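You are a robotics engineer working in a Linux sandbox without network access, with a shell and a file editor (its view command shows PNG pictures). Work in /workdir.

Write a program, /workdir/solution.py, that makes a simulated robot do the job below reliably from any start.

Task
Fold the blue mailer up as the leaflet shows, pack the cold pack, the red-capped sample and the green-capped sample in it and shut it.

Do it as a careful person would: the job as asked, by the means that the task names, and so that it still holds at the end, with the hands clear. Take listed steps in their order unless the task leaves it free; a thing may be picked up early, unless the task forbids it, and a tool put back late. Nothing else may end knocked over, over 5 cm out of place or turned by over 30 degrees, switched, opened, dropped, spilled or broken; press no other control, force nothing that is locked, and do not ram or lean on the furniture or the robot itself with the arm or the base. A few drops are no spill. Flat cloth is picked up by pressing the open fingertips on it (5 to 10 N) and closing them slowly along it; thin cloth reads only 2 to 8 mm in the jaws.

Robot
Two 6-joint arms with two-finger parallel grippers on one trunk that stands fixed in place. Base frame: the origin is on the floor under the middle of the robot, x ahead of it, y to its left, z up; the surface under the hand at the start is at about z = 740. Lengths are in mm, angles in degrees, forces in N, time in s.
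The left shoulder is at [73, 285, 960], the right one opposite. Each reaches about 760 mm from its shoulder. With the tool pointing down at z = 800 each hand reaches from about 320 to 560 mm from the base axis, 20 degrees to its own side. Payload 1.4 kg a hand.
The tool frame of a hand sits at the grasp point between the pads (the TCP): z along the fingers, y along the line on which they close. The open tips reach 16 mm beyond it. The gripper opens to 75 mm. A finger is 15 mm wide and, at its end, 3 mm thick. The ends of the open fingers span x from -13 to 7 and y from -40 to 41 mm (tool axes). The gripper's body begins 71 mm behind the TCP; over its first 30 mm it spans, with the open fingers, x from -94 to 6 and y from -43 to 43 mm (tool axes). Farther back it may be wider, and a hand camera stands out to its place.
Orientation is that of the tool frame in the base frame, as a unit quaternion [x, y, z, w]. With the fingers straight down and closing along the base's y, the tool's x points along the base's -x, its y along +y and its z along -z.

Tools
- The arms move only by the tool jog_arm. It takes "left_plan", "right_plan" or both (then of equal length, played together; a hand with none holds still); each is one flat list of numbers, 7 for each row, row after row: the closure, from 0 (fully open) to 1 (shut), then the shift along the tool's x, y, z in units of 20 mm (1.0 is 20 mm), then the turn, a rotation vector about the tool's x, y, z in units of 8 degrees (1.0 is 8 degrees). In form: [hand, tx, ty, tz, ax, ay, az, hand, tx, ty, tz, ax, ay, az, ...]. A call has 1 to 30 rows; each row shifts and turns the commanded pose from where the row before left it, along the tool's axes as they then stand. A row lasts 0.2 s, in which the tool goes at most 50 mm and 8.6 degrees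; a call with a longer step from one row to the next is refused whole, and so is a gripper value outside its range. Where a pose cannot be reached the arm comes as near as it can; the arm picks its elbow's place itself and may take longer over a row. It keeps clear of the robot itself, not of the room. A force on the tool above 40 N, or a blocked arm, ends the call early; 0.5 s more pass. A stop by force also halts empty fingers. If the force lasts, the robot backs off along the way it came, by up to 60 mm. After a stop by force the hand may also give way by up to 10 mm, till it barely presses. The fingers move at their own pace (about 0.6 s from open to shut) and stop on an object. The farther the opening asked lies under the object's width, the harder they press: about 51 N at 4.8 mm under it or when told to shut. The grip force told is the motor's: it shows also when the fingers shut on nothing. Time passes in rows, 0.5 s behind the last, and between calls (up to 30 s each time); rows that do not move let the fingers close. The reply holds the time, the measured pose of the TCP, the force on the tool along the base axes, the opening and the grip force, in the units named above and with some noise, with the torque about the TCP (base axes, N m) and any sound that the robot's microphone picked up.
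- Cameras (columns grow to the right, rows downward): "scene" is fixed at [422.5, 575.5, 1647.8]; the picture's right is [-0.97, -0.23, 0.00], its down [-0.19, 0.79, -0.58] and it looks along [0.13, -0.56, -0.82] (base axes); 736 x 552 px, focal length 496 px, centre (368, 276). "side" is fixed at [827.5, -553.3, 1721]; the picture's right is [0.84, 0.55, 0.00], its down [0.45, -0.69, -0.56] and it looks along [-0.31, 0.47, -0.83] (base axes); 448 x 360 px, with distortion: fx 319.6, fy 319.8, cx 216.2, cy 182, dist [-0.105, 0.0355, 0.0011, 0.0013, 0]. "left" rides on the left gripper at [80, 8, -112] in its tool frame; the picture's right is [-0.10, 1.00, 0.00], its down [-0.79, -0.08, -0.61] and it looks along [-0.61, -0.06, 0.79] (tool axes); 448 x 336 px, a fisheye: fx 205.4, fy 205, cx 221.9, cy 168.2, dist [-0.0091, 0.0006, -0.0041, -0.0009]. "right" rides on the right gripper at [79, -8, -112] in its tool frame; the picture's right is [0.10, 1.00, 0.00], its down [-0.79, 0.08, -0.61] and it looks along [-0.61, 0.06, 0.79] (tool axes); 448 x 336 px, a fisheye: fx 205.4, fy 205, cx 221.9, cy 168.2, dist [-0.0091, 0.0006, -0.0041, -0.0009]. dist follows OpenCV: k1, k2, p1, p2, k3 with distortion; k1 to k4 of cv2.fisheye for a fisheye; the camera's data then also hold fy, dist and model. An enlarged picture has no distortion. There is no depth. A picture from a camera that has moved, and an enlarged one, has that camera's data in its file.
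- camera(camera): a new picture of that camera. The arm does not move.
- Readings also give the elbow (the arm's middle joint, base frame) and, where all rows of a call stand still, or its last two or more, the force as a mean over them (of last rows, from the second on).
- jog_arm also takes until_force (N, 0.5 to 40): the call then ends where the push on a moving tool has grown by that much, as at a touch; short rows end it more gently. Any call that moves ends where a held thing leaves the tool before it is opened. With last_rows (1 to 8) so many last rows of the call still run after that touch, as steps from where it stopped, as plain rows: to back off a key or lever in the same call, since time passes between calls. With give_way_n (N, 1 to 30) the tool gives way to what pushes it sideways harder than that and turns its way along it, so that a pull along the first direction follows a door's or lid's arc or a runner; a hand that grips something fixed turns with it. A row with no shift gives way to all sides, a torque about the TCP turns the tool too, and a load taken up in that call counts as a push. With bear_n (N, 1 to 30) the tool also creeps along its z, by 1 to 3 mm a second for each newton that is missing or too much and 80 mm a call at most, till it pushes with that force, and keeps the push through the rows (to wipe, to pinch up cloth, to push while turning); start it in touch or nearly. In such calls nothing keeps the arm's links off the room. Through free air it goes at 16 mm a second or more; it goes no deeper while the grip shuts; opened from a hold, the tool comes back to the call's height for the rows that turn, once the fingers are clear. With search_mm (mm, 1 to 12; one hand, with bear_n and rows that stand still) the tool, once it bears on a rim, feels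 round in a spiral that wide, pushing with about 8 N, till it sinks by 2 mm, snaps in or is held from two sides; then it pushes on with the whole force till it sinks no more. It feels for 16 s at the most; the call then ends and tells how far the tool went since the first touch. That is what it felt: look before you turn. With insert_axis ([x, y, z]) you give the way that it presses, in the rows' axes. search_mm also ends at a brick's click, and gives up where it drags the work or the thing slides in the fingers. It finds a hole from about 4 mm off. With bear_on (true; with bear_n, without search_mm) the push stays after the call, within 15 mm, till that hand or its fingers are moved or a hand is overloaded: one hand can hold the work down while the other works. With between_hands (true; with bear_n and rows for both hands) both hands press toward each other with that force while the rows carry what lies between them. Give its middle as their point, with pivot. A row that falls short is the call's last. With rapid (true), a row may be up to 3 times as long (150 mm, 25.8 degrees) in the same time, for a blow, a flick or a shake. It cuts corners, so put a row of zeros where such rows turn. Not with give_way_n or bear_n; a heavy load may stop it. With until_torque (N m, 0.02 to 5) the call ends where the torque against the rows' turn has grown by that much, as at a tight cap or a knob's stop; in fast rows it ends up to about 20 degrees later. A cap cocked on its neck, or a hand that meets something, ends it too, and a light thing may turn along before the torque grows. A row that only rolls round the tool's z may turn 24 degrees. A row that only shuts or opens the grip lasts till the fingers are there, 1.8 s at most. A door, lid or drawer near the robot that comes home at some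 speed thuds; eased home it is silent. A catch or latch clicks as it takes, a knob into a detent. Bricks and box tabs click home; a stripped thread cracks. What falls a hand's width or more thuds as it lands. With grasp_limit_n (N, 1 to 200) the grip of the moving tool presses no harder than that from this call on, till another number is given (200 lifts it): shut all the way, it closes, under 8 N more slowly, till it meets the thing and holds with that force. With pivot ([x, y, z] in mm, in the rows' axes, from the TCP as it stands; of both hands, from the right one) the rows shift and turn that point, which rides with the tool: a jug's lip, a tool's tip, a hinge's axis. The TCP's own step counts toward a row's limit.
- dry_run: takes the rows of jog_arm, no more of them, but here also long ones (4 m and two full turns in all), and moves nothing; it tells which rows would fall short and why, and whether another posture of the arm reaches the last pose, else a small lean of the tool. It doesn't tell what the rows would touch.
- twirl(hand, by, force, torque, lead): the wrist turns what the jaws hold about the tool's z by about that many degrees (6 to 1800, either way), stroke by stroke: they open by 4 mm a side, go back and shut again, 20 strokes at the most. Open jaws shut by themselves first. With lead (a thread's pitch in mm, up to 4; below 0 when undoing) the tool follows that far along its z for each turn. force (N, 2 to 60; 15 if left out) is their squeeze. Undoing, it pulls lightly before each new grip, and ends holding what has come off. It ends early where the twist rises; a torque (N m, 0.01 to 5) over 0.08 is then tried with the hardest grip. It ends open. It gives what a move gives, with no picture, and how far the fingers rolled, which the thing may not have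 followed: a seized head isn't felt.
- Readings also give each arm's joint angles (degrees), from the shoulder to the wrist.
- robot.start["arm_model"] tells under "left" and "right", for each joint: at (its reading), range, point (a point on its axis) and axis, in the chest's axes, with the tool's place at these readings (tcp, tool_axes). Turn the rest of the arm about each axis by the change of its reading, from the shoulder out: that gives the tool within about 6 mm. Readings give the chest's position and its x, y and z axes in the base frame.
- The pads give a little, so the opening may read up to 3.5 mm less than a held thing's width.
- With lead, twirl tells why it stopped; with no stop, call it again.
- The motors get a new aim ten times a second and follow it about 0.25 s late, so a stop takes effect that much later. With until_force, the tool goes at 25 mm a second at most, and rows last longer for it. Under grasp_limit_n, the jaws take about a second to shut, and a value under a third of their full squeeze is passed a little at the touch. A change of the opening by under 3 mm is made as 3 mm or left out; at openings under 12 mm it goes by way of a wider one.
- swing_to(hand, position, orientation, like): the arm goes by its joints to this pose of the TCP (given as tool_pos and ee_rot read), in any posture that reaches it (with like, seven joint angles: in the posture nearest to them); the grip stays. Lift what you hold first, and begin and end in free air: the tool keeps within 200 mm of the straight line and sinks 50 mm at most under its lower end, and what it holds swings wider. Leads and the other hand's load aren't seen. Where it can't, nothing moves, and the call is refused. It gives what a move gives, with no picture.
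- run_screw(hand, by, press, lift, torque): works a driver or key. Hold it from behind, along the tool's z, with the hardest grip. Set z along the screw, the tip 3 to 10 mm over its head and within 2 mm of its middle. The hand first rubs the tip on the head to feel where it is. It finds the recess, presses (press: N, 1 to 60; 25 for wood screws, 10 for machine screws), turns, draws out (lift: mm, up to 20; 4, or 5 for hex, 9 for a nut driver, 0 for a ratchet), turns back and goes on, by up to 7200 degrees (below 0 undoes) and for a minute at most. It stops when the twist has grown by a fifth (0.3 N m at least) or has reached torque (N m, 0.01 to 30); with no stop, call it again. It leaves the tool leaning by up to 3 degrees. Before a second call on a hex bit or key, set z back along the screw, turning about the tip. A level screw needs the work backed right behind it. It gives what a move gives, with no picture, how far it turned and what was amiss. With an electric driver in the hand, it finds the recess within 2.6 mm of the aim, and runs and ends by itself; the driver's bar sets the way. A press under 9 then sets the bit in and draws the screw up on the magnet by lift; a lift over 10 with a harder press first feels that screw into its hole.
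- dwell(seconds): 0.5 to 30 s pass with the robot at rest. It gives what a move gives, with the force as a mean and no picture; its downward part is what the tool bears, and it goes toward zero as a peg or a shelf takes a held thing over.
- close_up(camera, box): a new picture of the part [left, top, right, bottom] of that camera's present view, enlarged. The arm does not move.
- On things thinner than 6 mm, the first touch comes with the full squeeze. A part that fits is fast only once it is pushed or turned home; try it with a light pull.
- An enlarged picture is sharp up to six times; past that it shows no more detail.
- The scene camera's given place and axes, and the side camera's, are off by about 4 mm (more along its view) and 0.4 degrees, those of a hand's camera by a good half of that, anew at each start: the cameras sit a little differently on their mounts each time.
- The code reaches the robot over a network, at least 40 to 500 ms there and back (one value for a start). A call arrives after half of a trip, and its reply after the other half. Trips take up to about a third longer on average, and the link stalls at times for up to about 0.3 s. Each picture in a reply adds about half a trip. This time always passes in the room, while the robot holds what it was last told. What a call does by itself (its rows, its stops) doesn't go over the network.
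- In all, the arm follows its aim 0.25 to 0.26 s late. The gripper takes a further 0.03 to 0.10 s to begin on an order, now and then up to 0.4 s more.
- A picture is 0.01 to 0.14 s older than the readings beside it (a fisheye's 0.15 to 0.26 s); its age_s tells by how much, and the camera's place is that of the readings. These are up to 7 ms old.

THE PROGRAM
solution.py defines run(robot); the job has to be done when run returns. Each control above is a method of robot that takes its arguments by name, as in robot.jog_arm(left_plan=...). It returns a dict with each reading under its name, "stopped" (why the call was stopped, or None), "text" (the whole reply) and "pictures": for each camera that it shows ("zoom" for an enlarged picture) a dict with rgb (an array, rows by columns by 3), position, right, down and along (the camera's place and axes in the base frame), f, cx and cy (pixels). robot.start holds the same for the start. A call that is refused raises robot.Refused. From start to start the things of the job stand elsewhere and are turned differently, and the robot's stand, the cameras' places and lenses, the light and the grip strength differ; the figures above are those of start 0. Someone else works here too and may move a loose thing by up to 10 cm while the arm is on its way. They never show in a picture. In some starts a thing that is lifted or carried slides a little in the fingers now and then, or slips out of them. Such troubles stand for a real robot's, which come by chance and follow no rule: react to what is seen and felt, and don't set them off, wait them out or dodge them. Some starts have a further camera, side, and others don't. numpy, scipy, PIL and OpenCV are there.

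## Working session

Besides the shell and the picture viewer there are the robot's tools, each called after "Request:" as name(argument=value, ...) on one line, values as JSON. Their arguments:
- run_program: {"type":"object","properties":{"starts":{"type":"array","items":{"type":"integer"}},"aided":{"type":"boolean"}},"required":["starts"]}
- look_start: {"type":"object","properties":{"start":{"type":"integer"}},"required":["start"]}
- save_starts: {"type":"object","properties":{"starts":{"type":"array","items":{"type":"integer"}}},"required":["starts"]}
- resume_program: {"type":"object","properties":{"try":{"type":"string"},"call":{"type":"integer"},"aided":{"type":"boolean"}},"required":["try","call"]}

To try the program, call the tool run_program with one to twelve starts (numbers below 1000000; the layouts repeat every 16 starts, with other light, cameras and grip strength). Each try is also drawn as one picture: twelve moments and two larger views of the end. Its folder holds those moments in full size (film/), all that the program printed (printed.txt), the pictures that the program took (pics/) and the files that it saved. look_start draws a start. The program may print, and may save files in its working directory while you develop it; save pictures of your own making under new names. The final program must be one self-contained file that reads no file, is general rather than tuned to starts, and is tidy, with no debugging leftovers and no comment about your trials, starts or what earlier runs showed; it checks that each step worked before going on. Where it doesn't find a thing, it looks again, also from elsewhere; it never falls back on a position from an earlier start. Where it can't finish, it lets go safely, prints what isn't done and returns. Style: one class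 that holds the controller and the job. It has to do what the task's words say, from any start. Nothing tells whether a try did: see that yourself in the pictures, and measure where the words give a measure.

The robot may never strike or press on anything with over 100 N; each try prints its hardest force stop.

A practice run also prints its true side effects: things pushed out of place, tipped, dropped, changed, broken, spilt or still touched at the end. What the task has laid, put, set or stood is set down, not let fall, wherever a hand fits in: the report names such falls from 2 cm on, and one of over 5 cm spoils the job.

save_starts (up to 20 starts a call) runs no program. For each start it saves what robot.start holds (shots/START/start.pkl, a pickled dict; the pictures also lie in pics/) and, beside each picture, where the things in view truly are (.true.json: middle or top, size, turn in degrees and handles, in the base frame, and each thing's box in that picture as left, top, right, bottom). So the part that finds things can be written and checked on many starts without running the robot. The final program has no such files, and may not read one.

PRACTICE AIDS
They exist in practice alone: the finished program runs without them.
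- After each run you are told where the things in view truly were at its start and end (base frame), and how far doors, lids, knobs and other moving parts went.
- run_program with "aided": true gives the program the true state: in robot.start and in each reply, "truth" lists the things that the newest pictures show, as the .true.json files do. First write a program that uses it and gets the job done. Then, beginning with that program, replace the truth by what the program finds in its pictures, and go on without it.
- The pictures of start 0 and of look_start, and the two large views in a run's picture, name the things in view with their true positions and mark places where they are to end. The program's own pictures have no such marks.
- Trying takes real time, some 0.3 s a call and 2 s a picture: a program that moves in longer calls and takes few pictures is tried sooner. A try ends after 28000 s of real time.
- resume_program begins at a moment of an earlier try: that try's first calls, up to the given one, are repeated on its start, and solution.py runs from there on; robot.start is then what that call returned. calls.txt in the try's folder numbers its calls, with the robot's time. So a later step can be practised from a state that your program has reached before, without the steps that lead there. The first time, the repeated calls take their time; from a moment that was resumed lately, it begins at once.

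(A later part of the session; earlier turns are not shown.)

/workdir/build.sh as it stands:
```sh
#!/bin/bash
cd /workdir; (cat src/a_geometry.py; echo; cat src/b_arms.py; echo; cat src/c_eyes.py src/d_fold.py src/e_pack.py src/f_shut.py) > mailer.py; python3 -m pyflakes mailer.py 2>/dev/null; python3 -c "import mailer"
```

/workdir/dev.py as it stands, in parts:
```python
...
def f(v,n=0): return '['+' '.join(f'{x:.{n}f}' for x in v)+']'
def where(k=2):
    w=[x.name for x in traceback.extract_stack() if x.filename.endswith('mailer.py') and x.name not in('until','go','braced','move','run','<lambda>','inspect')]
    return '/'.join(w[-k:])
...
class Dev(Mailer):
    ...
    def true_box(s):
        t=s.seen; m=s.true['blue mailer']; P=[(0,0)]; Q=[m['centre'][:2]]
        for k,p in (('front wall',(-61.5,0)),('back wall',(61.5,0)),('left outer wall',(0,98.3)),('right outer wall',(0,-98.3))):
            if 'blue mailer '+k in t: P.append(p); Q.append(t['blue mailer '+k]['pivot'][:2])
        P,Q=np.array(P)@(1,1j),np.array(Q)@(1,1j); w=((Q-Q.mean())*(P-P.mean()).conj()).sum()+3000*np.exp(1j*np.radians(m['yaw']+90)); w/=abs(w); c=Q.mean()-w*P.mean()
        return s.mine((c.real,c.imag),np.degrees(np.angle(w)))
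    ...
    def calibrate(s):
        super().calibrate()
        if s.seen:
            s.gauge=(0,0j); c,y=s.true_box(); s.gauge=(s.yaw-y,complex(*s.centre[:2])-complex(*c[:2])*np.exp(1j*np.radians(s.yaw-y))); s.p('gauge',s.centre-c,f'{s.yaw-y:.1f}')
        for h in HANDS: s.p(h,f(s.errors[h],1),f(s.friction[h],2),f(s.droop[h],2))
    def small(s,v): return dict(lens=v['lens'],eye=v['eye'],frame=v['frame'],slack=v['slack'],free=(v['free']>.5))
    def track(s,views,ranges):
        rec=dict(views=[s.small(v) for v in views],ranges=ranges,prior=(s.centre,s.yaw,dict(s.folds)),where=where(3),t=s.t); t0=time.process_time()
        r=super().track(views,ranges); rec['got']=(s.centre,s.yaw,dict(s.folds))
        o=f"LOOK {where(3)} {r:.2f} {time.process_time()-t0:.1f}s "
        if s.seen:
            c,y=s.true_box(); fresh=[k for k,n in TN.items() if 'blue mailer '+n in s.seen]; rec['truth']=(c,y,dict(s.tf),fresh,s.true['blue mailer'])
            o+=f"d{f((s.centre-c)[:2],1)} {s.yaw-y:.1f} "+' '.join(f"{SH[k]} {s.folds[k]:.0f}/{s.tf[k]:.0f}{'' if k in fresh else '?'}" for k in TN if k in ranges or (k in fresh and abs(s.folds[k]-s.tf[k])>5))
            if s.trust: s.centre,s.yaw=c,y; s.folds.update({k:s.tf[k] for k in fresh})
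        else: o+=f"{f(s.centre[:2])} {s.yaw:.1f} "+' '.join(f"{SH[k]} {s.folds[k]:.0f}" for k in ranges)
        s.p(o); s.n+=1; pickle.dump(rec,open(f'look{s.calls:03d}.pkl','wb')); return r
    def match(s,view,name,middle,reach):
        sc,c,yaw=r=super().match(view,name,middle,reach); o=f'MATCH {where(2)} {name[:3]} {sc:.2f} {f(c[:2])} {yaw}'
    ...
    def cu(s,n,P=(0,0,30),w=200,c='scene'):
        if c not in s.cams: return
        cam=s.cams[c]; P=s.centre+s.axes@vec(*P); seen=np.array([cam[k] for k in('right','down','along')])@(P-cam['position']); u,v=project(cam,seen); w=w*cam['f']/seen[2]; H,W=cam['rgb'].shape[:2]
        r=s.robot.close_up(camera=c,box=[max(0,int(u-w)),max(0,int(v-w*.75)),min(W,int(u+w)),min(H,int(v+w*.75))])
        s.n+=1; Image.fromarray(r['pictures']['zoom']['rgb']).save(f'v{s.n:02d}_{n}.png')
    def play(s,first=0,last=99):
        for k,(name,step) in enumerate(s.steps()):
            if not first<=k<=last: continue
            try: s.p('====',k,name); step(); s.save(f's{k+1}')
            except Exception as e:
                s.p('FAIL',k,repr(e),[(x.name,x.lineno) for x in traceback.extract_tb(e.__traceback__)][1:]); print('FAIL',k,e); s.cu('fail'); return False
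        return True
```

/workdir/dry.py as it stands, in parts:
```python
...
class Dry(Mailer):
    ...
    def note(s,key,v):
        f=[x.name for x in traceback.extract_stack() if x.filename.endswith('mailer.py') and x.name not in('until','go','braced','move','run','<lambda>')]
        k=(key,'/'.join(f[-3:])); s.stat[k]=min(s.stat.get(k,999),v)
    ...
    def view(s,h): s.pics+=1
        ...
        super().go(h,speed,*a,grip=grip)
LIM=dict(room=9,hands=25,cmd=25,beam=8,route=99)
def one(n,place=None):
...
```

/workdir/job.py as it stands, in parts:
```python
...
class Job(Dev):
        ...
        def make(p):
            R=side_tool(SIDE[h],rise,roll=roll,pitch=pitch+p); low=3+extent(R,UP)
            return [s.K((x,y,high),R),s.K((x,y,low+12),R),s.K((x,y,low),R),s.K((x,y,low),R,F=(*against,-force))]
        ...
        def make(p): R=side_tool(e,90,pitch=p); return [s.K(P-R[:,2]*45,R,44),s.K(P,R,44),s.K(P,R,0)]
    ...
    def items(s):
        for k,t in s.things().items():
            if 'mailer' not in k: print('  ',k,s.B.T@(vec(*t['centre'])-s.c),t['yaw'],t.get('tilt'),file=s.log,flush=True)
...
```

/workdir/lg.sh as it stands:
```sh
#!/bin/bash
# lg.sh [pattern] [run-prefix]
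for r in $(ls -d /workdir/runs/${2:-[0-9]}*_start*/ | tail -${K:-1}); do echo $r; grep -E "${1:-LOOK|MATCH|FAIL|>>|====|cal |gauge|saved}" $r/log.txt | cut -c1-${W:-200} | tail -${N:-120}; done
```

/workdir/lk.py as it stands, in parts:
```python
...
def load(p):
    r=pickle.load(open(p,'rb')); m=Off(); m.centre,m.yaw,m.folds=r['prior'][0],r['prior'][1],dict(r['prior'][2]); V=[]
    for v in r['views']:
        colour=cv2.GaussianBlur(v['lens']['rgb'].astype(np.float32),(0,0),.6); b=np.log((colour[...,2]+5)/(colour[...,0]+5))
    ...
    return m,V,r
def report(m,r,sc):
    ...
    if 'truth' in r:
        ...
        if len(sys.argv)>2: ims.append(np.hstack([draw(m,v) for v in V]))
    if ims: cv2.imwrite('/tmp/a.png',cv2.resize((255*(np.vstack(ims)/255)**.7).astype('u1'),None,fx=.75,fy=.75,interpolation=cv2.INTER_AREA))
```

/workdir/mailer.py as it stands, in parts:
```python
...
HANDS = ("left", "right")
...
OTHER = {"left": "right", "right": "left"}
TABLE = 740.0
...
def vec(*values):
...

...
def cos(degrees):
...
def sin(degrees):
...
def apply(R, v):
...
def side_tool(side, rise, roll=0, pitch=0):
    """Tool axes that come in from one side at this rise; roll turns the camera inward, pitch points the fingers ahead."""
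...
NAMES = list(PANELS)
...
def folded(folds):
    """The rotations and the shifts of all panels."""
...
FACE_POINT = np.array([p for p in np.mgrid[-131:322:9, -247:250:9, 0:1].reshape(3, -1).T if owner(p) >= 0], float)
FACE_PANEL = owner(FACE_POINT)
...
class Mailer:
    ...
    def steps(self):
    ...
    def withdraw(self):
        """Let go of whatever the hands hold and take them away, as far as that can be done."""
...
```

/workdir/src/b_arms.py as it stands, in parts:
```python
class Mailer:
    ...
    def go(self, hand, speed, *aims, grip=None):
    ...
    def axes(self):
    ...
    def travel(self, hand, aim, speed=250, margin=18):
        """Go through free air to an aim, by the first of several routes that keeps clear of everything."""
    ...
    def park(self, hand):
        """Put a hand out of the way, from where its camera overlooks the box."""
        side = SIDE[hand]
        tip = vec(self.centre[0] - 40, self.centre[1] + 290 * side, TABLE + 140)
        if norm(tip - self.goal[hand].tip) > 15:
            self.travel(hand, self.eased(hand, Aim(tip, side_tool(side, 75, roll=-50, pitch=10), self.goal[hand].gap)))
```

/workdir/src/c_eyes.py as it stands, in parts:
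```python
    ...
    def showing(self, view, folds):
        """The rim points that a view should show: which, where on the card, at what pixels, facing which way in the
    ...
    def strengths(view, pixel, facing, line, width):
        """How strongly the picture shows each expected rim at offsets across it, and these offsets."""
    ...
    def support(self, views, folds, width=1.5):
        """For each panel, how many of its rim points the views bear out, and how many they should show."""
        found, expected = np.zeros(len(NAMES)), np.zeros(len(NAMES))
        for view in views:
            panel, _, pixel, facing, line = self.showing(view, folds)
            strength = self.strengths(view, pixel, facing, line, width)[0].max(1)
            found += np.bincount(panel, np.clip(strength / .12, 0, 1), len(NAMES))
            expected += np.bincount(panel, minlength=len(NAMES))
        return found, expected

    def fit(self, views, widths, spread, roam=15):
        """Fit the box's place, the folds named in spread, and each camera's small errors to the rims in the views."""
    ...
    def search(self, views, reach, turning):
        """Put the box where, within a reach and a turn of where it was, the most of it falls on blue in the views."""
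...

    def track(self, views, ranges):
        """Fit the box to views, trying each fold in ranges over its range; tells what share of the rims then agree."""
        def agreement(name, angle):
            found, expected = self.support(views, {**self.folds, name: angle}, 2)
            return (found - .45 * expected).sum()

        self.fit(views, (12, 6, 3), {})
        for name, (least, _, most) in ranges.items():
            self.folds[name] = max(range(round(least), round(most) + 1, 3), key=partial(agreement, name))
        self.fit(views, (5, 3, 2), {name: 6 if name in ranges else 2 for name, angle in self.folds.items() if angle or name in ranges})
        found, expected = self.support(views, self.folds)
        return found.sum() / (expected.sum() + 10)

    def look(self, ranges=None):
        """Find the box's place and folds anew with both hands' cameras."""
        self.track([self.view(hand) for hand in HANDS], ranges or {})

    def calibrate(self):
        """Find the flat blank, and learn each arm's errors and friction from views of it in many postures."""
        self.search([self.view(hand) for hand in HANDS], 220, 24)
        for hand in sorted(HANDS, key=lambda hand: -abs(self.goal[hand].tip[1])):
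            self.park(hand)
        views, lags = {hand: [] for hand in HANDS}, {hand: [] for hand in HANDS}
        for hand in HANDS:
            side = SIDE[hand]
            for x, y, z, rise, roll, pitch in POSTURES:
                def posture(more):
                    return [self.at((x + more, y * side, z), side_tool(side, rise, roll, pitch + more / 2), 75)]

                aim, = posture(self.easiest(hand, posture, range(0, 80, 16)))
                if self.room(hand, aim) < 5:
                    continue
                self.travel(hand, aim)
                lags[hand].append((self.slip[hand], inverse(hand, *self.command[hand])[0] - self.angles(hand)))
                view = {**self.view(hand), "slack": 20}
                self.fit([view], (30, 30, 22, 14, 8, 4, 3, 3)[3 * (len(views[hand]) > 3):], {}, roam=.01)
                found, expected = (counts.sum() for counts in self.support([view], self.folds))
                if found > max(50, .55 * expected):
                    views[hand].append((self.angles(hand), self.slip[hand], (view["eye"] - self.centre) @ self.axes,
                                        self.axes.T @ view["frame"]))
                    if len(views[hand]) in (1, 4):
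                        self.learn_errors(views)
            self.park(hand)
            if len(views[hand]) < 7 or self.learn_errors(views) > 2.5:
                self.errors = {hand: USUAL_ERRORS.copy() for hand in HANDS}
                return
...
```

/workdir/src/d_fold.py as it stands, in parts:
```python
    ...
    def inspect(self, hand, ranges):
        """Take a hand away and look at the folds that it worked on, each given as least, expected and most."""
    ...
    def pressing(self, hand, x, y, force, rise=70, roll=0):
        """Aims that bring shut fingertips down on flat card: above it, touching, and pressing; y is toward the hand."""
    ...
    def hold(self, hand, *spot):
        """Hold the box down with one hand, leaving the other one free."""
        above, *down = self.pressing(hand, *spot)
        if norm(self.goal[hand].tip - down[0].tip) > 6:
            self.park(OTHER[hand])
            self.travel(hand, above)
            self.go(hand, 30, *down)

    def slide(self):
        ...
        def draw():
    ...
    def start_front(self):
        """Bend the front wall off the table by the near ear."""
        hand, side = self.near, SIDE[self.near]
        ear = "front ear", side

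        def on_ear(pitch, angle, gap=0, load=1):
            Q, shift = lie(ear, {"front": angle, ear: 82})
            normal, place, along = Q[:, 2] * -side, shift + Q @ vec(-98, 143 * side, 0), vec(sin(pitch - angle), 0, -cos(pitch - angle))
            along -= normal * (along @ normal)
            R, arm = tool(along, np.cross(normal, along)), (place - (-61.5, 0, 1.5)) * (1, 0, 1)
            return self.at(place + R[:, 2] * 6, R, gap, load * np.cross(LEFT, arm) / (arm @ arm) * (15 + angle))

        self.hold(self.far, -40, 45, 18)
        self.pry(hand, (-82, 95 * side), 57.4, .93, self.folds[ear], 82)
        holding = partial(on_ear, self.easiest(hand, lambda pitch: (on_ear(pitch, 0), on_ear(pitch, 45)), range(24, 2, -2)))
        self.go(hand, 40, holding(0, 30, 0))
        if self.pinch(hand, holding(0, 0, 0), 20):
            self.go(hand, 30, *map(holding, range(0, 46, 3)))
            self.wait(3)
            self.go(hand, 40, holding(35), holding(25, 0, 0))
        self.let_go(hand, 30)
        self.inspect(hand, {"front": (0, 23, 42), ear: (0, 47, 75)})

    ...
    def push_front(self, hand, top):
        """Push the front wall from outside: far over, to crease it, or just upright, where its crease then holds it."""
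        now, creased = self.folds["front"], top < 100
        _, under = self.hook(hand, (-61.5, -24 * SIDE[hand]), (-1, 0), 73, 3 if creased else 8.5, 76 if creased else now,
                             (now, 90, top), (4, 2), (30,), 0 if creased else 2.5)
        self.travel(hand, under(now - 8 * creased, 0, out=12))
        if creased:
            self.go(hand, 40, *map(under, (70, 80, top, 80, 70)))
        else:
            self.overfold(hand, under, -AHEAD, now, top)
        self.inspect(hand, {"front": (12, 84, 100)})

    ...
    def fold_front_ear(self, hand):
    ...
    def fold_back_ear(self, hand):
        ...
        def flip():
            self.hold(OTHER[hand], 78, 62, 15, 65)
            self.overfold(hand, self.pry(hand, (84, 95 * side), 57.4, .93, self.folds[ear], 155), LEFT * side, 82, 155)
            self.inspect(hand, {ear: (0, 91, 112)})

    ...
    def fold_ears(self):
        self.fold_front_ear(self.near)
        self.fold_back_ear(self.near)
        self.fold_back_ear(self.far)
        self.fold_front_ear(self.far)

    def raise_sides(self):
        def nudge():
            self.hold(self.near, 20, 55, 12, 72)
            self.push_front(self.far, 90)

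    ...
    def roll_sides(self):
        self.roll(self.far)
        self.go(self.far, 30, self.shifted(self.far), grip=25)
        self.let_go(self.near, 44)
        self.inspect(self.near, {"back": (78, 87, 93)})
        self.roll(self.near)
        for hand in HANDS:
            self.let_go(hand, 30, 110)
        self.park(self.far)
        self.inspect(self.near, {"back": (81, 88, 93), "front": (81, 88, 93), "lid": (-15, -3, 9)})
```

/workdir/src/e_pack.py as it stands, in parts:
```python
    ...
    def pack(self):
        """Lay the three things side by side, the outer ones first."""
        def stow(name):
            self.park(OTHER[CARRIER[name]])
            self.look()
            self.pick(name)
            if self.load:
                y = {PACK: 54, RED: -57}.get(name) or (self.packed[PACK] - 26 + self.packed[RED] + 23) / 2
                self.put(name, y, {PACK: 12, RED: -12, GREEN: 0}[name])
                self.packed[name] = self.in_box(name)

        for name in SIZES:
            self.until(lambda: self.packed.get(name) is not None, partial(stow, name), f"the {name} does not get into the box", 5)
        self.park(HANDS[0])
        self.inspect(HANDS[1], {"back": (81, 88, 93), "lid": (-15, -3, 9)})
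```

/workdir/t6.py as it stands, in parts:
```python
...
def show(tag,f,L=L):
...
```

```bash
cd /workdir && python3 - <<'E'
import re
def sub(p,a,b):
    s=open(p).read(); assert s.count(a)==1,(p,a,s.count(a)); open(p,'w').write(s.replace(a,b))
sub('src/b_arms.py','''        tip = vec(self.centre[0] - 40, self.centre[1] + 290 * side, TABLE + 140)
''','''        tip = vec(self.centre[0], self.centre[1] + 285 * side, TABLE + 150)
''')
sub('src/b_arms.py','side_tool(side, 75, roll=-50, pitch=10)','side_tool(side, 55, roll=-10, pitch=30)')
s=open('src/c_eyes.py').read()
old=s[s.index("    def track(self"):s.index("    def calibrate(self")]
new='''    def track(self, views, ranges):
        """Fit the box to views, trying each fold in ranges over its range; tells what share of the rims then agree."""
        def agreement(name, angle):
            found, expected = self.support(views, {**self.folds, name: angle}, 2)
            return (found - .45 * expected).sum() - .05 * abs(angle - ranges[name][1])

        self.fit(views, (12, 6, 3), {})
        for widths in ((5, 3), (3, 2)):
            for name, (least, _, most) in ranges.items():
                self.folds[name] = max([self.folds[name], *range(round(least), round(most) + 1, 3)], key=partial(agreement, name))
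            self.fit(views, widths, {name: 6 if name in ranges else 2 for name, angle in self.folds.items() if angle or name in ranges})
        found, expected = self.support(views, self.folds)
        return found.sum() / (expected.sum() + 10)

    def look(self, ranges=None):
        """Find the box's place and folds anew with both hands' cameras; search for it if it is not where it was."""
        known = self.centre, self.yaw, self.folds
        for reach in (0, 60, 140):
            self.centre, self.yaw, self.folds = *known[:2], dict(known[2])
            views = [self.view(hand) for hand in HANDS]
            if reach:
                self.search(views, reach, reach / 4)
            if self.track(views, ranges or {}) > .5:
                return
        self.centre, self.yaw, self.folds = known
        raise RuntimeError("the mailer does not look as it should")

    def approach(self, hand, make):
        """Travel to an aim that depends on the box's place, and follow the box if it has been moved meanwhile."""
        for _ in range(3):
            centre = self.centre
            self.travel(hand, make())
            self.look()
            if norm(self.centre - centre) < 8:
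                return

'''
open('src/c_eyes.py','w').write(s.replace(old,new))
sub('src/d_fold.py','''        above, *down = self.pressing(hand, *spot)
        if norm(self.goal[hand].tip - down[0].tip) > 6:
            self.park(OTHER[hand])
            self.travel(hand, above)
            self.go(hand, 30, *down)
''','''        if norm(self.goal[hand].tip - self.pressing(hand, *spot)[1].tip) > 6:
            self.park(OTHER[hand])
            self.approach(hand, lambda: self.pressing(hand, *spot)[0])
            self.go(hand, 30, *self.pressing(hand, *spot))
''')
sub('src/d_fold.py','''        self.inspect(hand, {"front": (12, 84, 100)})''','''        ears = {("front ear", side): (-15, -3, 15) for side in (1, -1) if not creased}
        self.inspect(hand, {"front": (12, 84, 100), **ears})''')
sub('src/d_fold.py','''        self.fold_front_ear(self.near)
        self.fold_back_ear(self.near)
        self.fold_back_ear(self.far)
        self.fold_front_ear(self.far)
''','''        self.fold_front_ear(self.near)
        self.fold_front_ear(self.far)
        self.fold_back_ear(self.far)
        self.fold_back_ear(self.near)
''')
sub('src/d_fold.py','self.hold(OTHER[hand], 78, 62, 15, 65)','self.hold(OTHER[hand], 78, 58, 15, 77)')
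sub('src/d_fold.py','self.hold(self.near, 20, 55, 12, 72)','self.hold(self.near, 20, 52, 12, 77)')
sub('src/d_fold.py','''self.inspect(self.near, {"back": (81, 88, 93), "front": (81, 88, 93), "lid": (-15, -3, 9)})''','''self.inspect(self.near, {"back": (84, 89, 93), "front": (84, 89, 93)})''')
sub('src/e_pack.py','''self.inspect(HANDS[1], {"back": (81, 88, 93), "lid": (-15, -3, 9)})''','''self.inspect(HANDS[1], {"lid": (-9, 0, 9)})''')
s=open('dry.py').read()
s=s.replace("            cmd={","""            for h,b in zip(HANDS,B):
                if (steps[h][i] if h in steps else s.goal[h]).wrench[2]<-10 and s.folds['outer',1]<80 and s.folds['outer',-1]<80:
                    T,sh=folded(s.folds); card=s.centre+(apply(T[FACE_PANEL],FACE_POINT)+sh[FACE_PANEL])@s.axes.T; card=card[card[:,2]>TABLE+14]
                    if len(card): s.note('holder',(cKDTree(card).query(b[0][0])[0]-1.5-b[1]).min())
            cmd={""").replace("route=99","route=99,holder=5")
open('dry.py','w').write(s)
E
./build.sh; cat > u6.py <<'E'
from lk import *
for p in ('086_start6/look111',):
    m,V,r=load('runs/'+p+'.pkl'); r['ranges'].update({("front ear", side): (-15, -3, 15) for side in (1, -1)}); m.folds.update({k:v[1] for k,v in r['ranges'].items()}); print(report(m,r,m.track(V,r['ranges'])))
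rng=np.random.default_rng(0)
for p in sorted(glob.glob('runs/08[68]*/look*'))[::2]:
    o=p[-7:-4]
    for d in (20,45,100):
        m,V,r=load(p); a=rng.uniform(0,360); m.centre=m.centre+d*vec(cos(a),sin(a),0); m.yaw+=rng.uniform(-10,10); k=m.centre,m.yaw,dict(m.folds); o+=' |'
        for reach in (0,60,140):
            _,V,_=load(p); m.centre,m.yaw,m.folds=k[0],k[1],dict(k[2])
            if reach: m.search(V,reach,reach/4)
            sc=m.track(V,r['ranges']); o+=f" {sc:.2f}({norm(m.centre-r['truth'][0]):.0f})"
            if sc>.5: break
    print(o)
E
python3 u6.py; python3 dry.py 6 0
```

```text
push/push_front/look 0.81 d[-0.5 -0.2] -0.5 F 76/85 lfe 0/-5? rfe -6/-10
064 | 0.93(1) | 0.39(22) 0.93(1) | 0.18(85) 0.93(1)
093 | 0.85(1) | 0.56(5) | 0.13(103) 0.85(1)
111 | 0.79(0) | 0.63(18) | 0.23(93) 0.79(0)
143 | 0.82(1) | 0.24(41) 0.82(1) | 0.11(91) 0.82(1)
175 | 0.91(0) | 0.22(32) 0.91(1) | 0.24(92) 0.90(0)
202 | 0.71(2) | 0.62(8) | 0.08(110) 0.72(2)
231 | 0.55(1) | 0.11(41) 0.35(18) 0.28(76) | 0.10(92) 0.55(2)
249 | 0.76(2) | 0.20(44) 0.77(1) | 0.24(79) 0.43(49) 0.77(1)
290 | 0.85(0) | 0.85(0) | 0.06(105) 0.85(0)
315 | 0.86(1) | 0.20(39) 0.86(1) | 0.23(107) 0.86(1)
360 | 0.82(0) | 0.33(31) 0.82(0) | 0.25(97) 0.82(0)
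372 | 0.32(18) 0.06(58) 0.04(161) | 0.03(47) 0.19(15) 0.04(114) | 0.01(99) 0.51(15)
391 | 0.71(3) | 0.21(46) 0.70(3) | 0.20(134) 0.71(3)
408 | 0.83(2) | 0.79(2) | 0.16(91) 0.20(18) 0.38(49)
6 (array([416.,  61.]), 0.0) calls 279 rows 2438 pics 83 11s room inspect/park/travel 7; holder inspect/park/travel 4; holder park/travel/lift_off 4; holder fold_back_ear/flip/hold 4; holder flip/pry/travel 4; holder fold_back_ear/flip/pry 4; holder fold_back_ear/flip/overfold 4; hands nudge/push_front/travel 16; hands raise_sides/nudge/push_front 18; route stow/in_box/travel 12; room crease_lid/leave_wing 6; cmd crease_lid/leave_wing/let_go 18; room crease_lid/travel 8
0 (array([417., -75.]), 0.0) calls 279 rows 2450 pics 83 10s room inspect/park/travel 7; holder inspect/park/travel 4; holder park/travel/lift_off 4; holder fold_back_ear/flip/hold 4; holder flip/pry/travel 4; holder fold_back_ear/flip/pry 4; holder fold_back_ear/flip/overfold 4; hands nudge/push_front/travel 16; hands raise_sides/nudge/push_front 18; route stow/in_box/travel 12; room crease_lid/leave_wing 6; cmd crease_lid/leave_wing/let_go 18; room crease_lid/travel 8
```

```bash
cd /workdir && python3 - <<'E'
def sub(p,a,b):
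    s=open(p).read(); assert s.count(a)==1,(p,a,s.count(a)); open(p,'w').write(s.replace(a,b))
s=open('src/c_eyes.py').read()
old=s[s.index("    def look(self"):s.index("    def approach(self")]
new='''    def look(self, ranges=None):
        """Find the box's place and folds anew with both hands' cameras; search for it if it is not where it was."""
        views, known, fits = [self.view(hand) for hand in HANDS], (self.centre, self.yaw, self.folds), []
        for reach in (0, 30, 70, 140):
            self.centre, self.yaw, self.folds = *known[:2], dict(known[2])
            if reach:
                self.search(views, reach, reach / 4)
            share = self.track([dict(view) for view in views], ranges or {})
            fits.append((share - .04 * bool(reach), (self.centre, self.yaw, self.folds)))
            if share > .72:
                break
        share, (self.centre, self.yaw, self.folds) = max(fits + [(.4, known)], key=itemgetter(0))
        if share <= .4:
            raise RuntimeError("the mailer does not look as it should")

'''
open('src/c_eyes.py','w').write(s.replace(old,new))
sub('src/d_fold.py','self.hold(self.near, 20, 52, 12, 77)','self.hold(self.near, 20, 58, 12, 73)')
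E
./build.sh; cat > u7.py <<'E'
from lk import *
m,V,r=load('runs/086_start6/look111.pkl'); r['ranges'].update({("front ear", side): (-15, -3, 15) for side in (1, -1)}); m.folds.update({k:v[1] for k,v in r['ranges'].items()}); print(report(m,r,m.track(V,r['ranges'])))
a=np.hstack([draw(m,v) for v in V])
m,V,r=load('runs/086_start6/look111.pkl'); m.centre,m.yaw,m.folds=r['truth'][:3]; m.fit(V,(5,3,2),{}); print(report(m,r,m.support(V,m.folds)[0].sum()/m.support(V,m.folds)[1].sum()))
b=np.hstack([draw(m,v) for v in V]); cv2.imwrite('/tmp/a.png',(255*(np.vstack([a[150:600],b[150:600]])/255)**.6).astype('u1'))
E
python3 u7.py
```

```text
push/push_front/look 0.81 d[-0.5 -0.2] -0.5 F 76/85 lfe 0/-5? rfe -6/-10
push/push_front/look 0.86 d[0.2 -0.6] -0.3 
```

View /tmp/a.png

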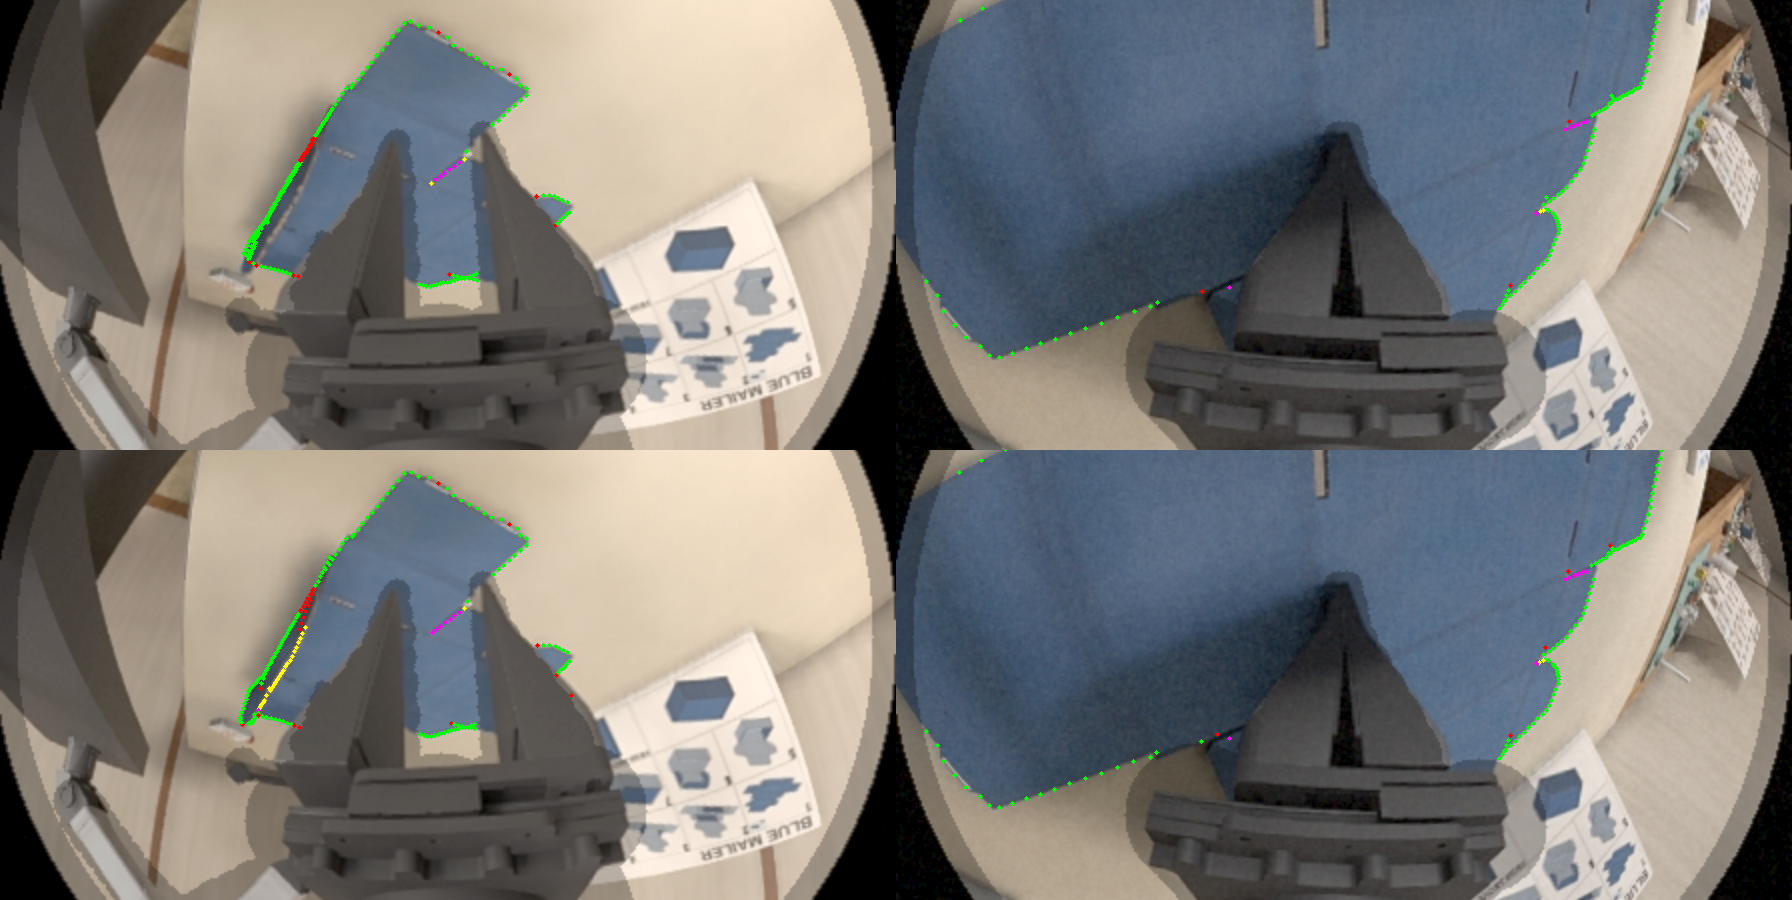

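```bash
cd /workdir && python3 - <<'E'
def sub(p,a,b):
    s=open(p).read(); assert s.count(a)==1,(p,a,s.count(a)); open(p,'w').write(s.replace(a,b))
sub('src/c_eyes.py','''        """For each panel, how many of its rim points the views bear out, and how many they should show."""
        found, expected = np.zeros(len(NAMES)), np.zeros(len(NAMES))
        for view in views:
            panel, _, pixel, facing, line = self.showing(view, folds)
            strength = self.strengths(view, pixel, facing, line, width)[0].max(1)
            found += np.bincount(panel, np.clip(strength / .12, 0, 1), len(NAMES))
            expected += np.bincount(panel, minlength=len(NAMES))
        return found, expected
''','''        """How many rim points the views bear out, and how many they should show; crowded points count for less."""
        found = expected = 0
        for view in views:
            _, _, pixel, facing, line = self.showing(view, folds)
            strength = self.strengths(view, pixel, facing, line, width)[0].max(1)
            weight = 1 / np.exp(-(norm(pixel[:, None] - pixel, axis=2) / 3) ** 2).sum(1)
            found, expected = found + weight @ np.clip(strength / .12, 0, 1), expected + weight.sum()
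        return found, expected
''')
sub('src/c_eyes.py','(found - .45 * expected).sum() - .05','found - .45 * expected - .04')
sub('src/c_eyes.py','found.sum() / (expected.sum() + 10)','found / (expected + 6)')
sub('src/c_eyes.py','(counts.sum() for counts in self.support([view], self.folds))','self.support([view], self.folds)')
sub('src/c_eyes.py','max(50, .55 * expected)','max(40, .55 * expected)')
E
./build.sh; python3 u7.py; python3 lk.py '08[68]*/look*'
```

```text
push/push_front/look 0.86 d[-0.8 -1.3] -0.3 
push/push_front/look 0.84 d[0.2 -0.6] -0.3 
086 064 slide/look 0.93 d[0.1 -0.8] 0.0 
086 074 slide/draw/look 0.95 d[1.1 -0.9] 0.1 
086 093 raise_front/start_front/look 0.85 d[-0.1 -1.3] -0.1 
086 100 raise_front/flatten_ear/look 0.86 d[-0.1 -1.2] -0.1 
086 111 push/push_front/look 0.72 d[-0.7 -0.3] -0.5 lfe 12/-5? rfe 0/-10
086 124 fold_front_ear/push/look 0.87 d[-0.9 -0.9] -0.4 
086 143 fold_back_ear/flip/look 0.81 d[-0.2 -0.7] -0.3 
086 163 fold_back_ear/flip/look 0.88 d[0.4 0.4] 0.2 lbe 91/69
086 175 fold_front_ear/push/look 0.89 d[0.4 0.2] 0.2 lbe 69/52
086 194 raise_side/lift/look 0.76 d[-0.1 0.4] -0.2 lbe 52/72 rt -1/4 ri 16/11
086 202 nudge/push_front/look 0.73 d[1.3 1.2] -0.1 
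086 222 raise_side/lift/look 0.77 d[0.7 -1.5] -0.3 
086 231 raise_back/turn_to/look 0.61 d[-0.1 2.0] -1.3 lbe 72/90
086 239 raise_back/look 0.84 d[0.1 -1.1] 0.2 
086 249 raise_back/turn_to/look 0.79 d[-1.0 -0.5] -0.5 
088 273 roll_sides/look 0.80 d[-0.8 -1.4] 0.1 rt 90/81 ri 90/100
088 290 roll_sides/look 0.82 d[0.4 0.2] 0.0 lt 90/84 li 90/96
088 292 pack/stow/look 0.86 d[0.6 -0.1] 0.0 
088 315 pack/stow/look 0.84 d[-0.0 0.9] -0.2 
088 337 pack/stow/look 0.85 d[0.3 0.4] -0.1 
088 360 pack/look 0.80 d[-0.1 -0.1] -0.1 B 82/89?
088 368 fold_wings/look 0.90 d[1.1 -0.7] 0.7 
088 372 fold_wings/look 0.70 d[-2.2 -1.1] 1.0 lw 92/99 rw 92/97
088 388 crease_lid/look 0.74 d[0.7 0.2] 0.0 lw 98/88 rw 98/88
088 391 crease_lid/look 0.69 d[0.5 -3.1] -0.4 
088 400 crease_lid/look 0.88 d[-1.4 -1.5] -0.2 
088 408 crease_tuck/push/look 0.84 d[0.1 -1.3] -0.5 
088 427 shut_lid/look 0.85 d[-0.3 3.2] -0.2 
```

```bash
cd /workdir && python3 - <<'E'
s=open('dev.py').read()
old=s[s.index("    def track(s,views"):s.index("        if s.seen:\n            c,y=s.true_box(); fresh")]
new='''    def track(s,views,ranges):
        if not s.shares: s.rec['views']=[s.small(v) for v in views]
        s.shares.append(super().track(views,ranges)); return s.shares[-1]
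    def look(s,ranges=None):
        ranges=ranges or {}; s.shares=[]; rec=s.rec=dict(ranges=ranges,prior=(s.centre,s.yaw,dict(s.folds)),where=where(3),t=s.t); err=None
        try: super().look(ranges)
        except RuntimeError as e: err=e
        rec['got']=(s.centre,s.yaw,dict(s.folds)); o=f"LOOK {where(3)} {f(s.shares,2)} "; s.rec=None
'''
s=s.replace(old,new).replace("pickle.dump(rec,open(f'look{s.calls:03d}.pkl','wb')); return r","pickle.dump(rec,open(f'look{s.calls:03d}.pkl','wb'))\n        if err: raise err")
open('dev.py','w').write(s)
E
cat > full.sh <<'E'
#!/bin/bash
cat > /workdir/solution.py <<X
import sys; sys.path.insert(0,'/workdir')
from dev import *
def run(robot):
    s=Dev(robot); s.trust=${1:-False}
    if s.play(0,${2:-99}): print('done')
    else: s.withdraw()
    s.cu('end')
X
E
chmod +x full.sh; ./full.sh; df -h /workdir | tail -1; du -sh runs
```

```text
/dev/vda        252G  2.5G   79G   4% /
881M	runs
```

Request:
run_program(starts=[0,2,10], aided=true)

```text
start 0: the program ran to its end; ended at 899 s after 456 calls; force stops 0; side effects: none; picture: runs/089_start0/film.png
truly, at the start (base frame, mm): blue mailer middle [435.0, -135.0, 741.0], turned -94.0 degrees; cold pack middle [475.0, 343.0, 748.0], turned 33.0 degrees; blue mailer inside top [439.0, -135.0, 743.0], turned -94.0 degrees; red-capped sample middle [439.0, -497.0, 748.0], turned 157.0 degrees; green-capped sample middle [550.0, -421.0, 748.0], turned 62.0 degrees; blue mailer right front ear middle [330.0, -250.0, 741.0], turned to -0.0 degrees (shut 90.0, open 0.0); blue mailer left front ear middle [347.0, -6.0, 741.0], turned to -0.0 degrees (shut 90.0, open 0.0); blue mailer right wall top middle [423.0, -309.0, 741.0], turned to 0.0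 degrees (shut 90.0, open 0.0); blue mailer right inner wall middle [420.0, -348.0, 741.0], turned to 0.0 degrees (shut 90.0, open 0.0); blue mailer right outer wall middle [425.0, -269.0, 741.0], turned to 0.0 degrees (shut 90.0, open 0.0); blue mailer front wall middle [337.0, -128.0, 741.0], turned to 0.0 degrees (shut 90.0, open 0.0); blue mailer left outer wall middle [444.0, 0.0, 741.0], turned to 0.0 degrees (shut 90.0, open 0.0); blue mailer left wall top middle [447.0, 40.0, 741.0], turned to 0.0 degrees (shut 90.0, open 0.0); blue mailer right back ear middle [523.0, -264.0, 741.0], turned to 0.0 degrees (shut 90.0, open 0.0); blue mailer left inner wall middle [450.0, 79.0, 741.0], turned to 0.0 degrees (shut 90.0, open 0.0); blue mailer back wall middle [533.0, -141.0, 741.0], turned to -0.0 degrees (shut 90.0, open 0.0)
truly, at the end (base frame, mm): blue mailer middle [429.0, -89.0, 741.0], turned -86.0 degrees; cold pack middle [430.0, -33.0, 751.0], turned 1.0 degrees; blue mailer inside top [432.0, -89.0, 743.0], turned -86.0 degrees; red-capped sample middle [436.0, -147.0, 751.0], turned -175.0 degrees; green-capped sample middle [429.0, -91.0, 751.0], turned 6.0 degrees; blue mailer left lid wing middle [486.0, 29.0, 875.0], turned to 0.7 degrees (shut 90.0, open 0.0); blue mailer right lid wing middle [501.0, -199.0, 874.0], turned to 0.0 degrees (shut 90.0, open 0.0); blue mailer left wall top middle [423.0, 6.0, 815.0], turned to 80.1 degrees (shut 90.0, open 0.0); blue mailer right wall top middle [434.0, -184.0, 815.0], turned to 83.1 degrees (shut 90.0, open 0.0); blue mailer left outer wall middle [422.0, 9.0, 778.0], turned to 89.7 degrees (shut 90.0, open 0.0); blue mailer right outer wall middle [435.0, -188.0, 778.0], turned to 89.7 degrees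 (shut 90.0, open 0.0); blue mailer left back ear middle [457.0, 8.0, 777.0], turned to 89.6 degrees (shut 90.0, open 0.0); blue mailer left inner wall middle [423.0, 2.0, 780.0], turned to 99.3 degrees (shut 90.0, open 0.0); blue mailer right front ear middle [400.0, -186.0, 777.0], turned to 89.6 degrees (shut 90.0, open 0.0); blue mailer left front ear middle [388.0, 4.0, 777.0], turned to 89.6 degrees (shut 90.0, open 0.0); blue mailer right inner wall middle [434.0, -180.0, 779.0], turned to 96.3 degrees (shut 90.0, open 0.0)
truly, parts that move: blue mailer right front ear turns from 90 (shut) to 0 (open) degrees: -0 at the start, -24.3 to 162.2 on the way, 89.6 at the end; blue mailer left front ear turns from 90 (shut) to 0 (open) degrees: -0 at the start, -21.4 to 162.9 on the way, 89.6 at the end; blue mailer right wall top turns from 90 (shut) to 0 (open) degrees: 0 at the start, -1.4 to 84.4 on the way, 83.1 at the end; blue mailer right inner wall turns from 90 (shut) to 0 (open) degrees: 0 at the start, -3.4 to 136.9 on the way, 96.3 at the end; blue mailer right outer wall turns from 90 (shut) to 0 (open) degrees: 0 at the start, 0 to 90.4 on the way, 89.7 at the end; blue mailer front wall turns from 90 (shut) to 0 (open) degrees: 0 at the start, 0 to 144.4 on the way, 89.2 at the end; blue mailer left outer wall turns from 90 (shut) to 0 (open) degrees: 0 at the start, 0 to 90.4 on the way, 89.7 at the end; blue mailer left wall top turns from 90 (shut) to 0 (open) degrees: 0 at the start, -1.2 to 81.9 on the way, 80.1 at the end
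FAIL 7 the green-capped sample is not found

start 2: the program ran to its end; ended at 1049 s after 476 calls; force stops 1, the hardest at 40 N; side effects: none; picture: runs/089_start2/film.png
truly, at the start (base frame, mm): blue mailer middle [335.0, -49.0, 741.0], turned -90.0 degrees; cold pack middle [362.0, 420.0, 748.0], turned 158.0 degrees; blue mailer inside top [339.0, -49.0, 743.0], turned -90.0 degrees; red-capped sample middle [276.0, -379.0, 748.0], turned 153.0 degrees; green-capped sample middle [388.0, -424.0, 748.0], turned -179.0 degrees; blue mailer right inner wall middle [333.0, -263.0, 741.0], turned to 0.0 degrees (shut 90.0, open 0.0); blue mailer right wall top middle [334.0, -224.0, 741.0], turned to 0.0 degrees (shut 90.0, open 0.0); blue mailer left front ear middle [239.0, 74.0, 741.0], turned to -0.0 degrees (shut 90.0, open 0.0); blue mailer left outer wall middle [336.0, 86.0, 741.0], turned to 0.0 degrees (shut 90.0, open 0.0); blue mailer front wall middle [237.0, -48.0, 741.0], turned to 0.0 degrees (shut 90.0, open 0.0); blue mailer right outer wall middle [334.0, -184.0, 741.0], turned to 0.0 degrees (shut 90.0, open 0.0); blue mailer right front ear middle [237.0, -171.0, 741.0], turned to -0.0 degrees (shut 90.0, open 0.0); blue mailer left wall top middle [336.0, 126.0, 741.0], turned to 0.0 degrees (shut 90.0, open 0.0); blue mailer left inner wall middle [337.0, 165.0, 741.0], turned to 0.0 degrees (shut 90.0, open 0.0); blue mailer left back ear middle [433.0, 73.0, 741.0], turned to 0.0 degrees (shut 90.0, open 0.0); blue mailer right back ear middle [431.0, -172.0, 741.0], turned to 0.0 degrees (shut 90.0, open 0.0)
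truly, at the end (base frame, mm): blue mailer middle [451.0, -6.0, 741.0], turned -90.0 degrees; cold pack middle [455.0, 49.0, 751.0], turned 179.0 degrees; blue mailer inside top [455.0, -6.0, 743.0], turned -90.0 degrees; red-capped sample middle [463.0, -63.0, 751.0], turned -180.0 degrees; green-capped sample middle [455.0, -8.0, 751.0], turned 178.0 degrees; blue mailer right wall top middle [450.0, -101.0, 815.0], turned to 81.7 degrees (shut 90.0, open 0.0); blue mailer left wall top middle [451.0, 89.0, 815.0], turned to 80.7 degrees (shut 90.0, open 0.0); blue mailer left outer wall middle [451.0, 93.0, 778.0], turned to 89.7 degrees (shut 90.0, open 0.0); blue mailer right outer wall middle [450.0, -104.0, 778.0], turned to 89.7 degrees (shut 90.0, open 0.0); blue mailer left front ear middle [417.0, 90.0, 777.0], turned to 89.6 degrees (shut 90.0, open 0.0); blue mailer left inner wall middle [451.0, 86.0, 780.0], turned to 99.0 degrees (shut 90.0, open 0.0); blue mailer right front ear middle [416.0, -101.0, 777.0], turned to 89.6 degrees (shut 90.0, open 0.0); blue mailer right inner wall middle [450.0, -97.0, 780.0], turned to 97.7 degrees (shut 90.0, open 0.0); blue mailer left lid wing middle [453.0, 82.0, 785.0], turned to 88.9 degrees (shut 90.0, open 0.0); blue mailer right lid wing middle [452.0, -93.0, 785.0], turned to 89.2 degrees (shut 90.0, open 0.0); blue mailer left back ear middle [485.0, 89.0, 776.0], turned to 89.6 degrees (shut 90.0, open 0.0)
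truly, parts that move: blue mailer right inner wall turns from 90 (shut) to 0 (open) degrees: 0 at the start, -3.5 to 108.8 on the way, 97.7 at the end; blue mailer right wall top turns from 90 (shut) to 0 (open) degrees: 0 at the start, 0 to 99.5 on the way, 81.7 at the end; blue mailer left front ear turns from 90 (shut) to 0 (open) degrees: -0 at the start, -23.5 to 160.5 on the way, 89.6 at the end; blue mailer left outer wall turns from 90 (shut) to 0 (open) degrees: 0 at the start, 0 to 90.4 on the way, 89.7 at the end; blue mailer front wall turns from 90 (shut) to 0 (open) degrees: 0 at the start, 0 to 145.1 on the way, 89.4 at the end; blue mailer right outer wall turns from 90 (shut) to 0 (open) degrees: 0 at the start, 0 to 90.3 on the way, 89.7 at the end; blue mailer right front ear turns from 90 (shut) to 0 (open) degrees: -0 at the start, -26.1 to 161.6 on the way, 89.6 at the end; blue mailer left wall top turns from 90 (shut) to 0 (open) degrees: 0 at the start, 0 to 83.1 on the way, 80.7 at the end
done

start 10: the program ran to its end; ended at 1223 s after 485 calls; force stops 0; side effects: none; picture: runs/089_start10/film.png
truly, at the start (base frame, mm): blue mailer middle [349.0, 61.0, 741.0], turned -90.0 degrees; cold pack middle [339.0, 470.0, 748.0], turned 175.0 degrees; blue mailer inside top [353.0, 61.0, 743.0], turned -90.0 degrees; red-capped sample middle [285.0, -261.0, 748.0], turned -137.0 degrees; green-capped sample middle [402.0, -340.0, 748.0], turned -95.0 degrees; blue mailer right inner wall middle [349.0, -153.0, 741.0], turned to 0.0 degrees (shut 90.0, open 0.0); blue mailer right wall top middle [349.0, -114.0, 741.0], turned to 0.0 degrees (shut 90.0, open 0.0); blue mailer left front ear middle [252.0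, 184.0, 741.0], turned to -0.0 degrees (shut 90.0, open 0.0); blue mailer left outer wall middle [349.0, 196.0, 741.0], turned to 0.0 degrees (shut 90.0, open 0.0); blue mailer right outer wall middle [349.0, -74.0, 741.0], turned to 0.0 degrees (shut 90.0, open 0.0); blue mailer front wall middle [251.0, 61.0, 741.0], turned to 0.0 degrees (shut 90.0, open 0.0); blue mailer right front ear middle [252.0, -62.0, 741.0], turned to -0.0 degrees (shut 90.0, open 0.0); blue mailer left wall top middle [349.0, 236.0, 741.0], turned to 0.0 degrees (shut 90.0, open 0.0); blue mailer left inner wall middle [349.0, 275.0, 741.0], turned to 0.0 degrees (shut 90.0, open 0.0); blue mailer left back ear middle [446.0, 184.0, 741.0], turned to 0.0 degrees (shut 90.0, open 0.0); blue mailer right back ear middle [446.0, -61.0, 741.0], turned to 0.0 degrees (shut 90.0, open 0.0)
truly, at the end (base frame, mm): blue mailer middle [499.0, -5.0, 741.0], turned -106.0 degrees; cold pack middle [518.0, 49.0, 751.0], turned 164.0 degrees; blue mailer inside top [503.0, -6.0, 743.0], turned -106.0 degrees; red-capped sample middle [485.0, -64.0, 751.0], turned 168.0 degrees; green-capped sample middle [500.0, -9.0, 751.0], turned 169.0 degrees; blue mailer right wall top middle [473.0, -96.0, 815.0], turned to 78.0 degrees (shut 90.0, open 0.0); blue mailer left wall top middle [525.0, 87.0, 815.0], turned to 78.9 degrees (shut 90.0, open 0.0); blue mailer left lid wing middle [520.0, 81.0, 829.0], turned to 88.5 degrees (shut 90.0, open 0.0); blue mailer right lid wing middle [472.0, -88.0, 829.0], turned to 88.5 degrees (shut 90.0, open 0.0); blue mailer left front ear middle [492.0, 96.0, 777.0], turned to 89.6 degrees (shut 90.0, open 0.0); blue mailer right back ear middle [506.0, -105.0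, 777.0], turned to 89.6 degrees (shut 90.0, open 0.0); blue mailer right outer wall middle [472.0, -99.0, 778.0], turned to 89.7 degrees (shut 90.0, open 0.0); blue mailer left outer wall middle [526.0, 90.0, 778.0], turned to 89.7 degrees (shut 90.0, open 0.0); blue mailer right inner wall middle [474.0, -93.0, 780.0], turned to 101.3 degrees (shut 90.0, open 0.0); blue mailer left inner wall middle [524.0, 83.0, 780.0], turned to 100.4 degrees (shut 90.0, open 0.0); blue mailer right front ear middle [440.0, -87.0, 777.0], turned to 89.6 degrees (shut 90.0, open 0.0)
truly, parts that move: blue mailer right inner wall turns from 90 (shut) to 0 (open) degrees: 0 at the start, -4.2 to 130 on the way, 101.3 at the end; blue mailer right wall top turns from 90 (shut) to 0 (open) degrees: 0 at the start, 0 to 80.6 on the way, 78 at the end; blue mailer left front ear turns from 90 (shut) to 0 (open) degrees: -0 at the start, -25.2 to 156.4 on the way, 89.6 at the end; blue mailer left outer wall turns from 90 (shut) to 0 (open) degrees: 0 at the start, 0 to 90.4 on the way, 89.7 at the end; blue mailer right outer wall turns from 90 (shut) to 0 (open) degrees: 0 at the start, 0 to 90.4 on the way, 89.7 at the end; blue mailer front wall turns from 90 (shut) to 0 (open) degrees: 0 at the start, 0 to 144.8 on the way, 89.6 at the end; blue mailer right front ear turns from 90 (shut) to 0 (open) degrees: -0 at the start, -22.6 to 158.8 on the way, 89.6 at the end; blue mailer left wall top turns from 90 (shut) to 0 (open) degrees: 0 at the start, -1.2 to 80.4 on the way, 78.9 at the end
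FAIL 10 the right hand finds no free way to [392.  81. 916.]
```

```bash
cd /workdir; K=3 N=14 ./lg.sh 'FAIL|>>|====|gauge'
```

```text
/workdir/runs/089_start0/
567 ==== 6 roll the inner walls
584 >> stopped in row 2 (left hand): the held thing left the tool; the commanded pose is now the measured one
588 >> stopped in row 3 (left hand): the held thing left the tool; the commanded pose is now the measured one
607 >> stopped in row 2 (left hand): the arm was blocked; the commanded pose is now the measured one
624 >> stopped in row 2 (left hand): the arm was blocked; the commanded pose is now the measured one
629 >> heard: click, click
656 >> stopped in row 1 (right hand): the held thing left the tool; the commanded pose is now the measured one
660 >> stopped in row 4 (right hand): the held thing left the tool; the commanded pose is now the measured one
680 >> stopped in row 2 (right hand): the arm was blocked; the commanded pose is now the measured one
683 >> stopped in row 1 (right hand): the held thing left the tool; the commanded pose is now the measured one
709 >> heard: click, click
726 ==== 7 pack the three things
822 >> stopped in row 8 (right hand): the held thing left the tool; the commanded pose is now the measured one
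889 FAIL 7 RuntimeError('the green-capped sample is not found') [('pack', 1232), ('until', 780), ('stow', 1225), ('pick', 1168), ('find', 1147)]
/workdir/runs/089_start10/
759 >> stopped in row 1 (right hand): the held thing left the tool; the commanded pose is now the measured one
791 >> stopped in row 2 (right hand): the arm was blocked; the commanded pose is now the measured one
804 >> heard: click, click
836 >> stopped in row 2 (left hand): the held thing left the tool; the commanded pose is now the measured one
840 >> stopped in row 1 (left hand): the held thing left the tool; the commanded pose is now the measured one
864 >> heard: click, click
883 ==== 7 pack the three things
1069 ==== 8 fold the wings
1102 ==== 9 crease the lid
1118 >> right hand out of reach, approached as far as the arm can: row 4 (row 4: the arm would meet the other arm; short by 7.0 mm and 0.0 degrees)
1124 >> right hand out of reach, approached as far as the arm can: row 2 (row 2: the arm would meet the other arm; short by 9.0 mm and 1.0 degrees)
1170 ==== 10 fold the tuck flap
1175 >> stopped in row 7 (right hand): the arm was blocked; the commanded pose is now the measured one
1206 FAIL 10 RuntimeError('the right hand finds no free way to [392.  81. 916.]') [('crease_tuck', 1334), ('until', 780), ('push', 1325), ('travel', 540)]
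/workdir/runs/089_start2/
257 ==== 3 fold the ears
421 ==== 4 raise the side walls
546 ==== 5 raise the back wall
597 ==== 6 roll the inner walls
614 >> stopped in row 2 (left hand): the held thing left the tool; the commanded pose is now the measured one
637 >> heard: click, click
673 >> stopped in row 2 (right hand): the held thing left the tool; the commanded pose is now the measured one
676 >> stopped in row 1 (right hand): the held thing left the tool; the commanded pose is now the measured one
681 >> heard: click, click
696 ==== 7 pack the three things
880 ==== 8 fold the wings
910 ==== 9 crease the lid
973 ==== 10 fold the tuck flap
1000 ==== 11 shut the lid
```

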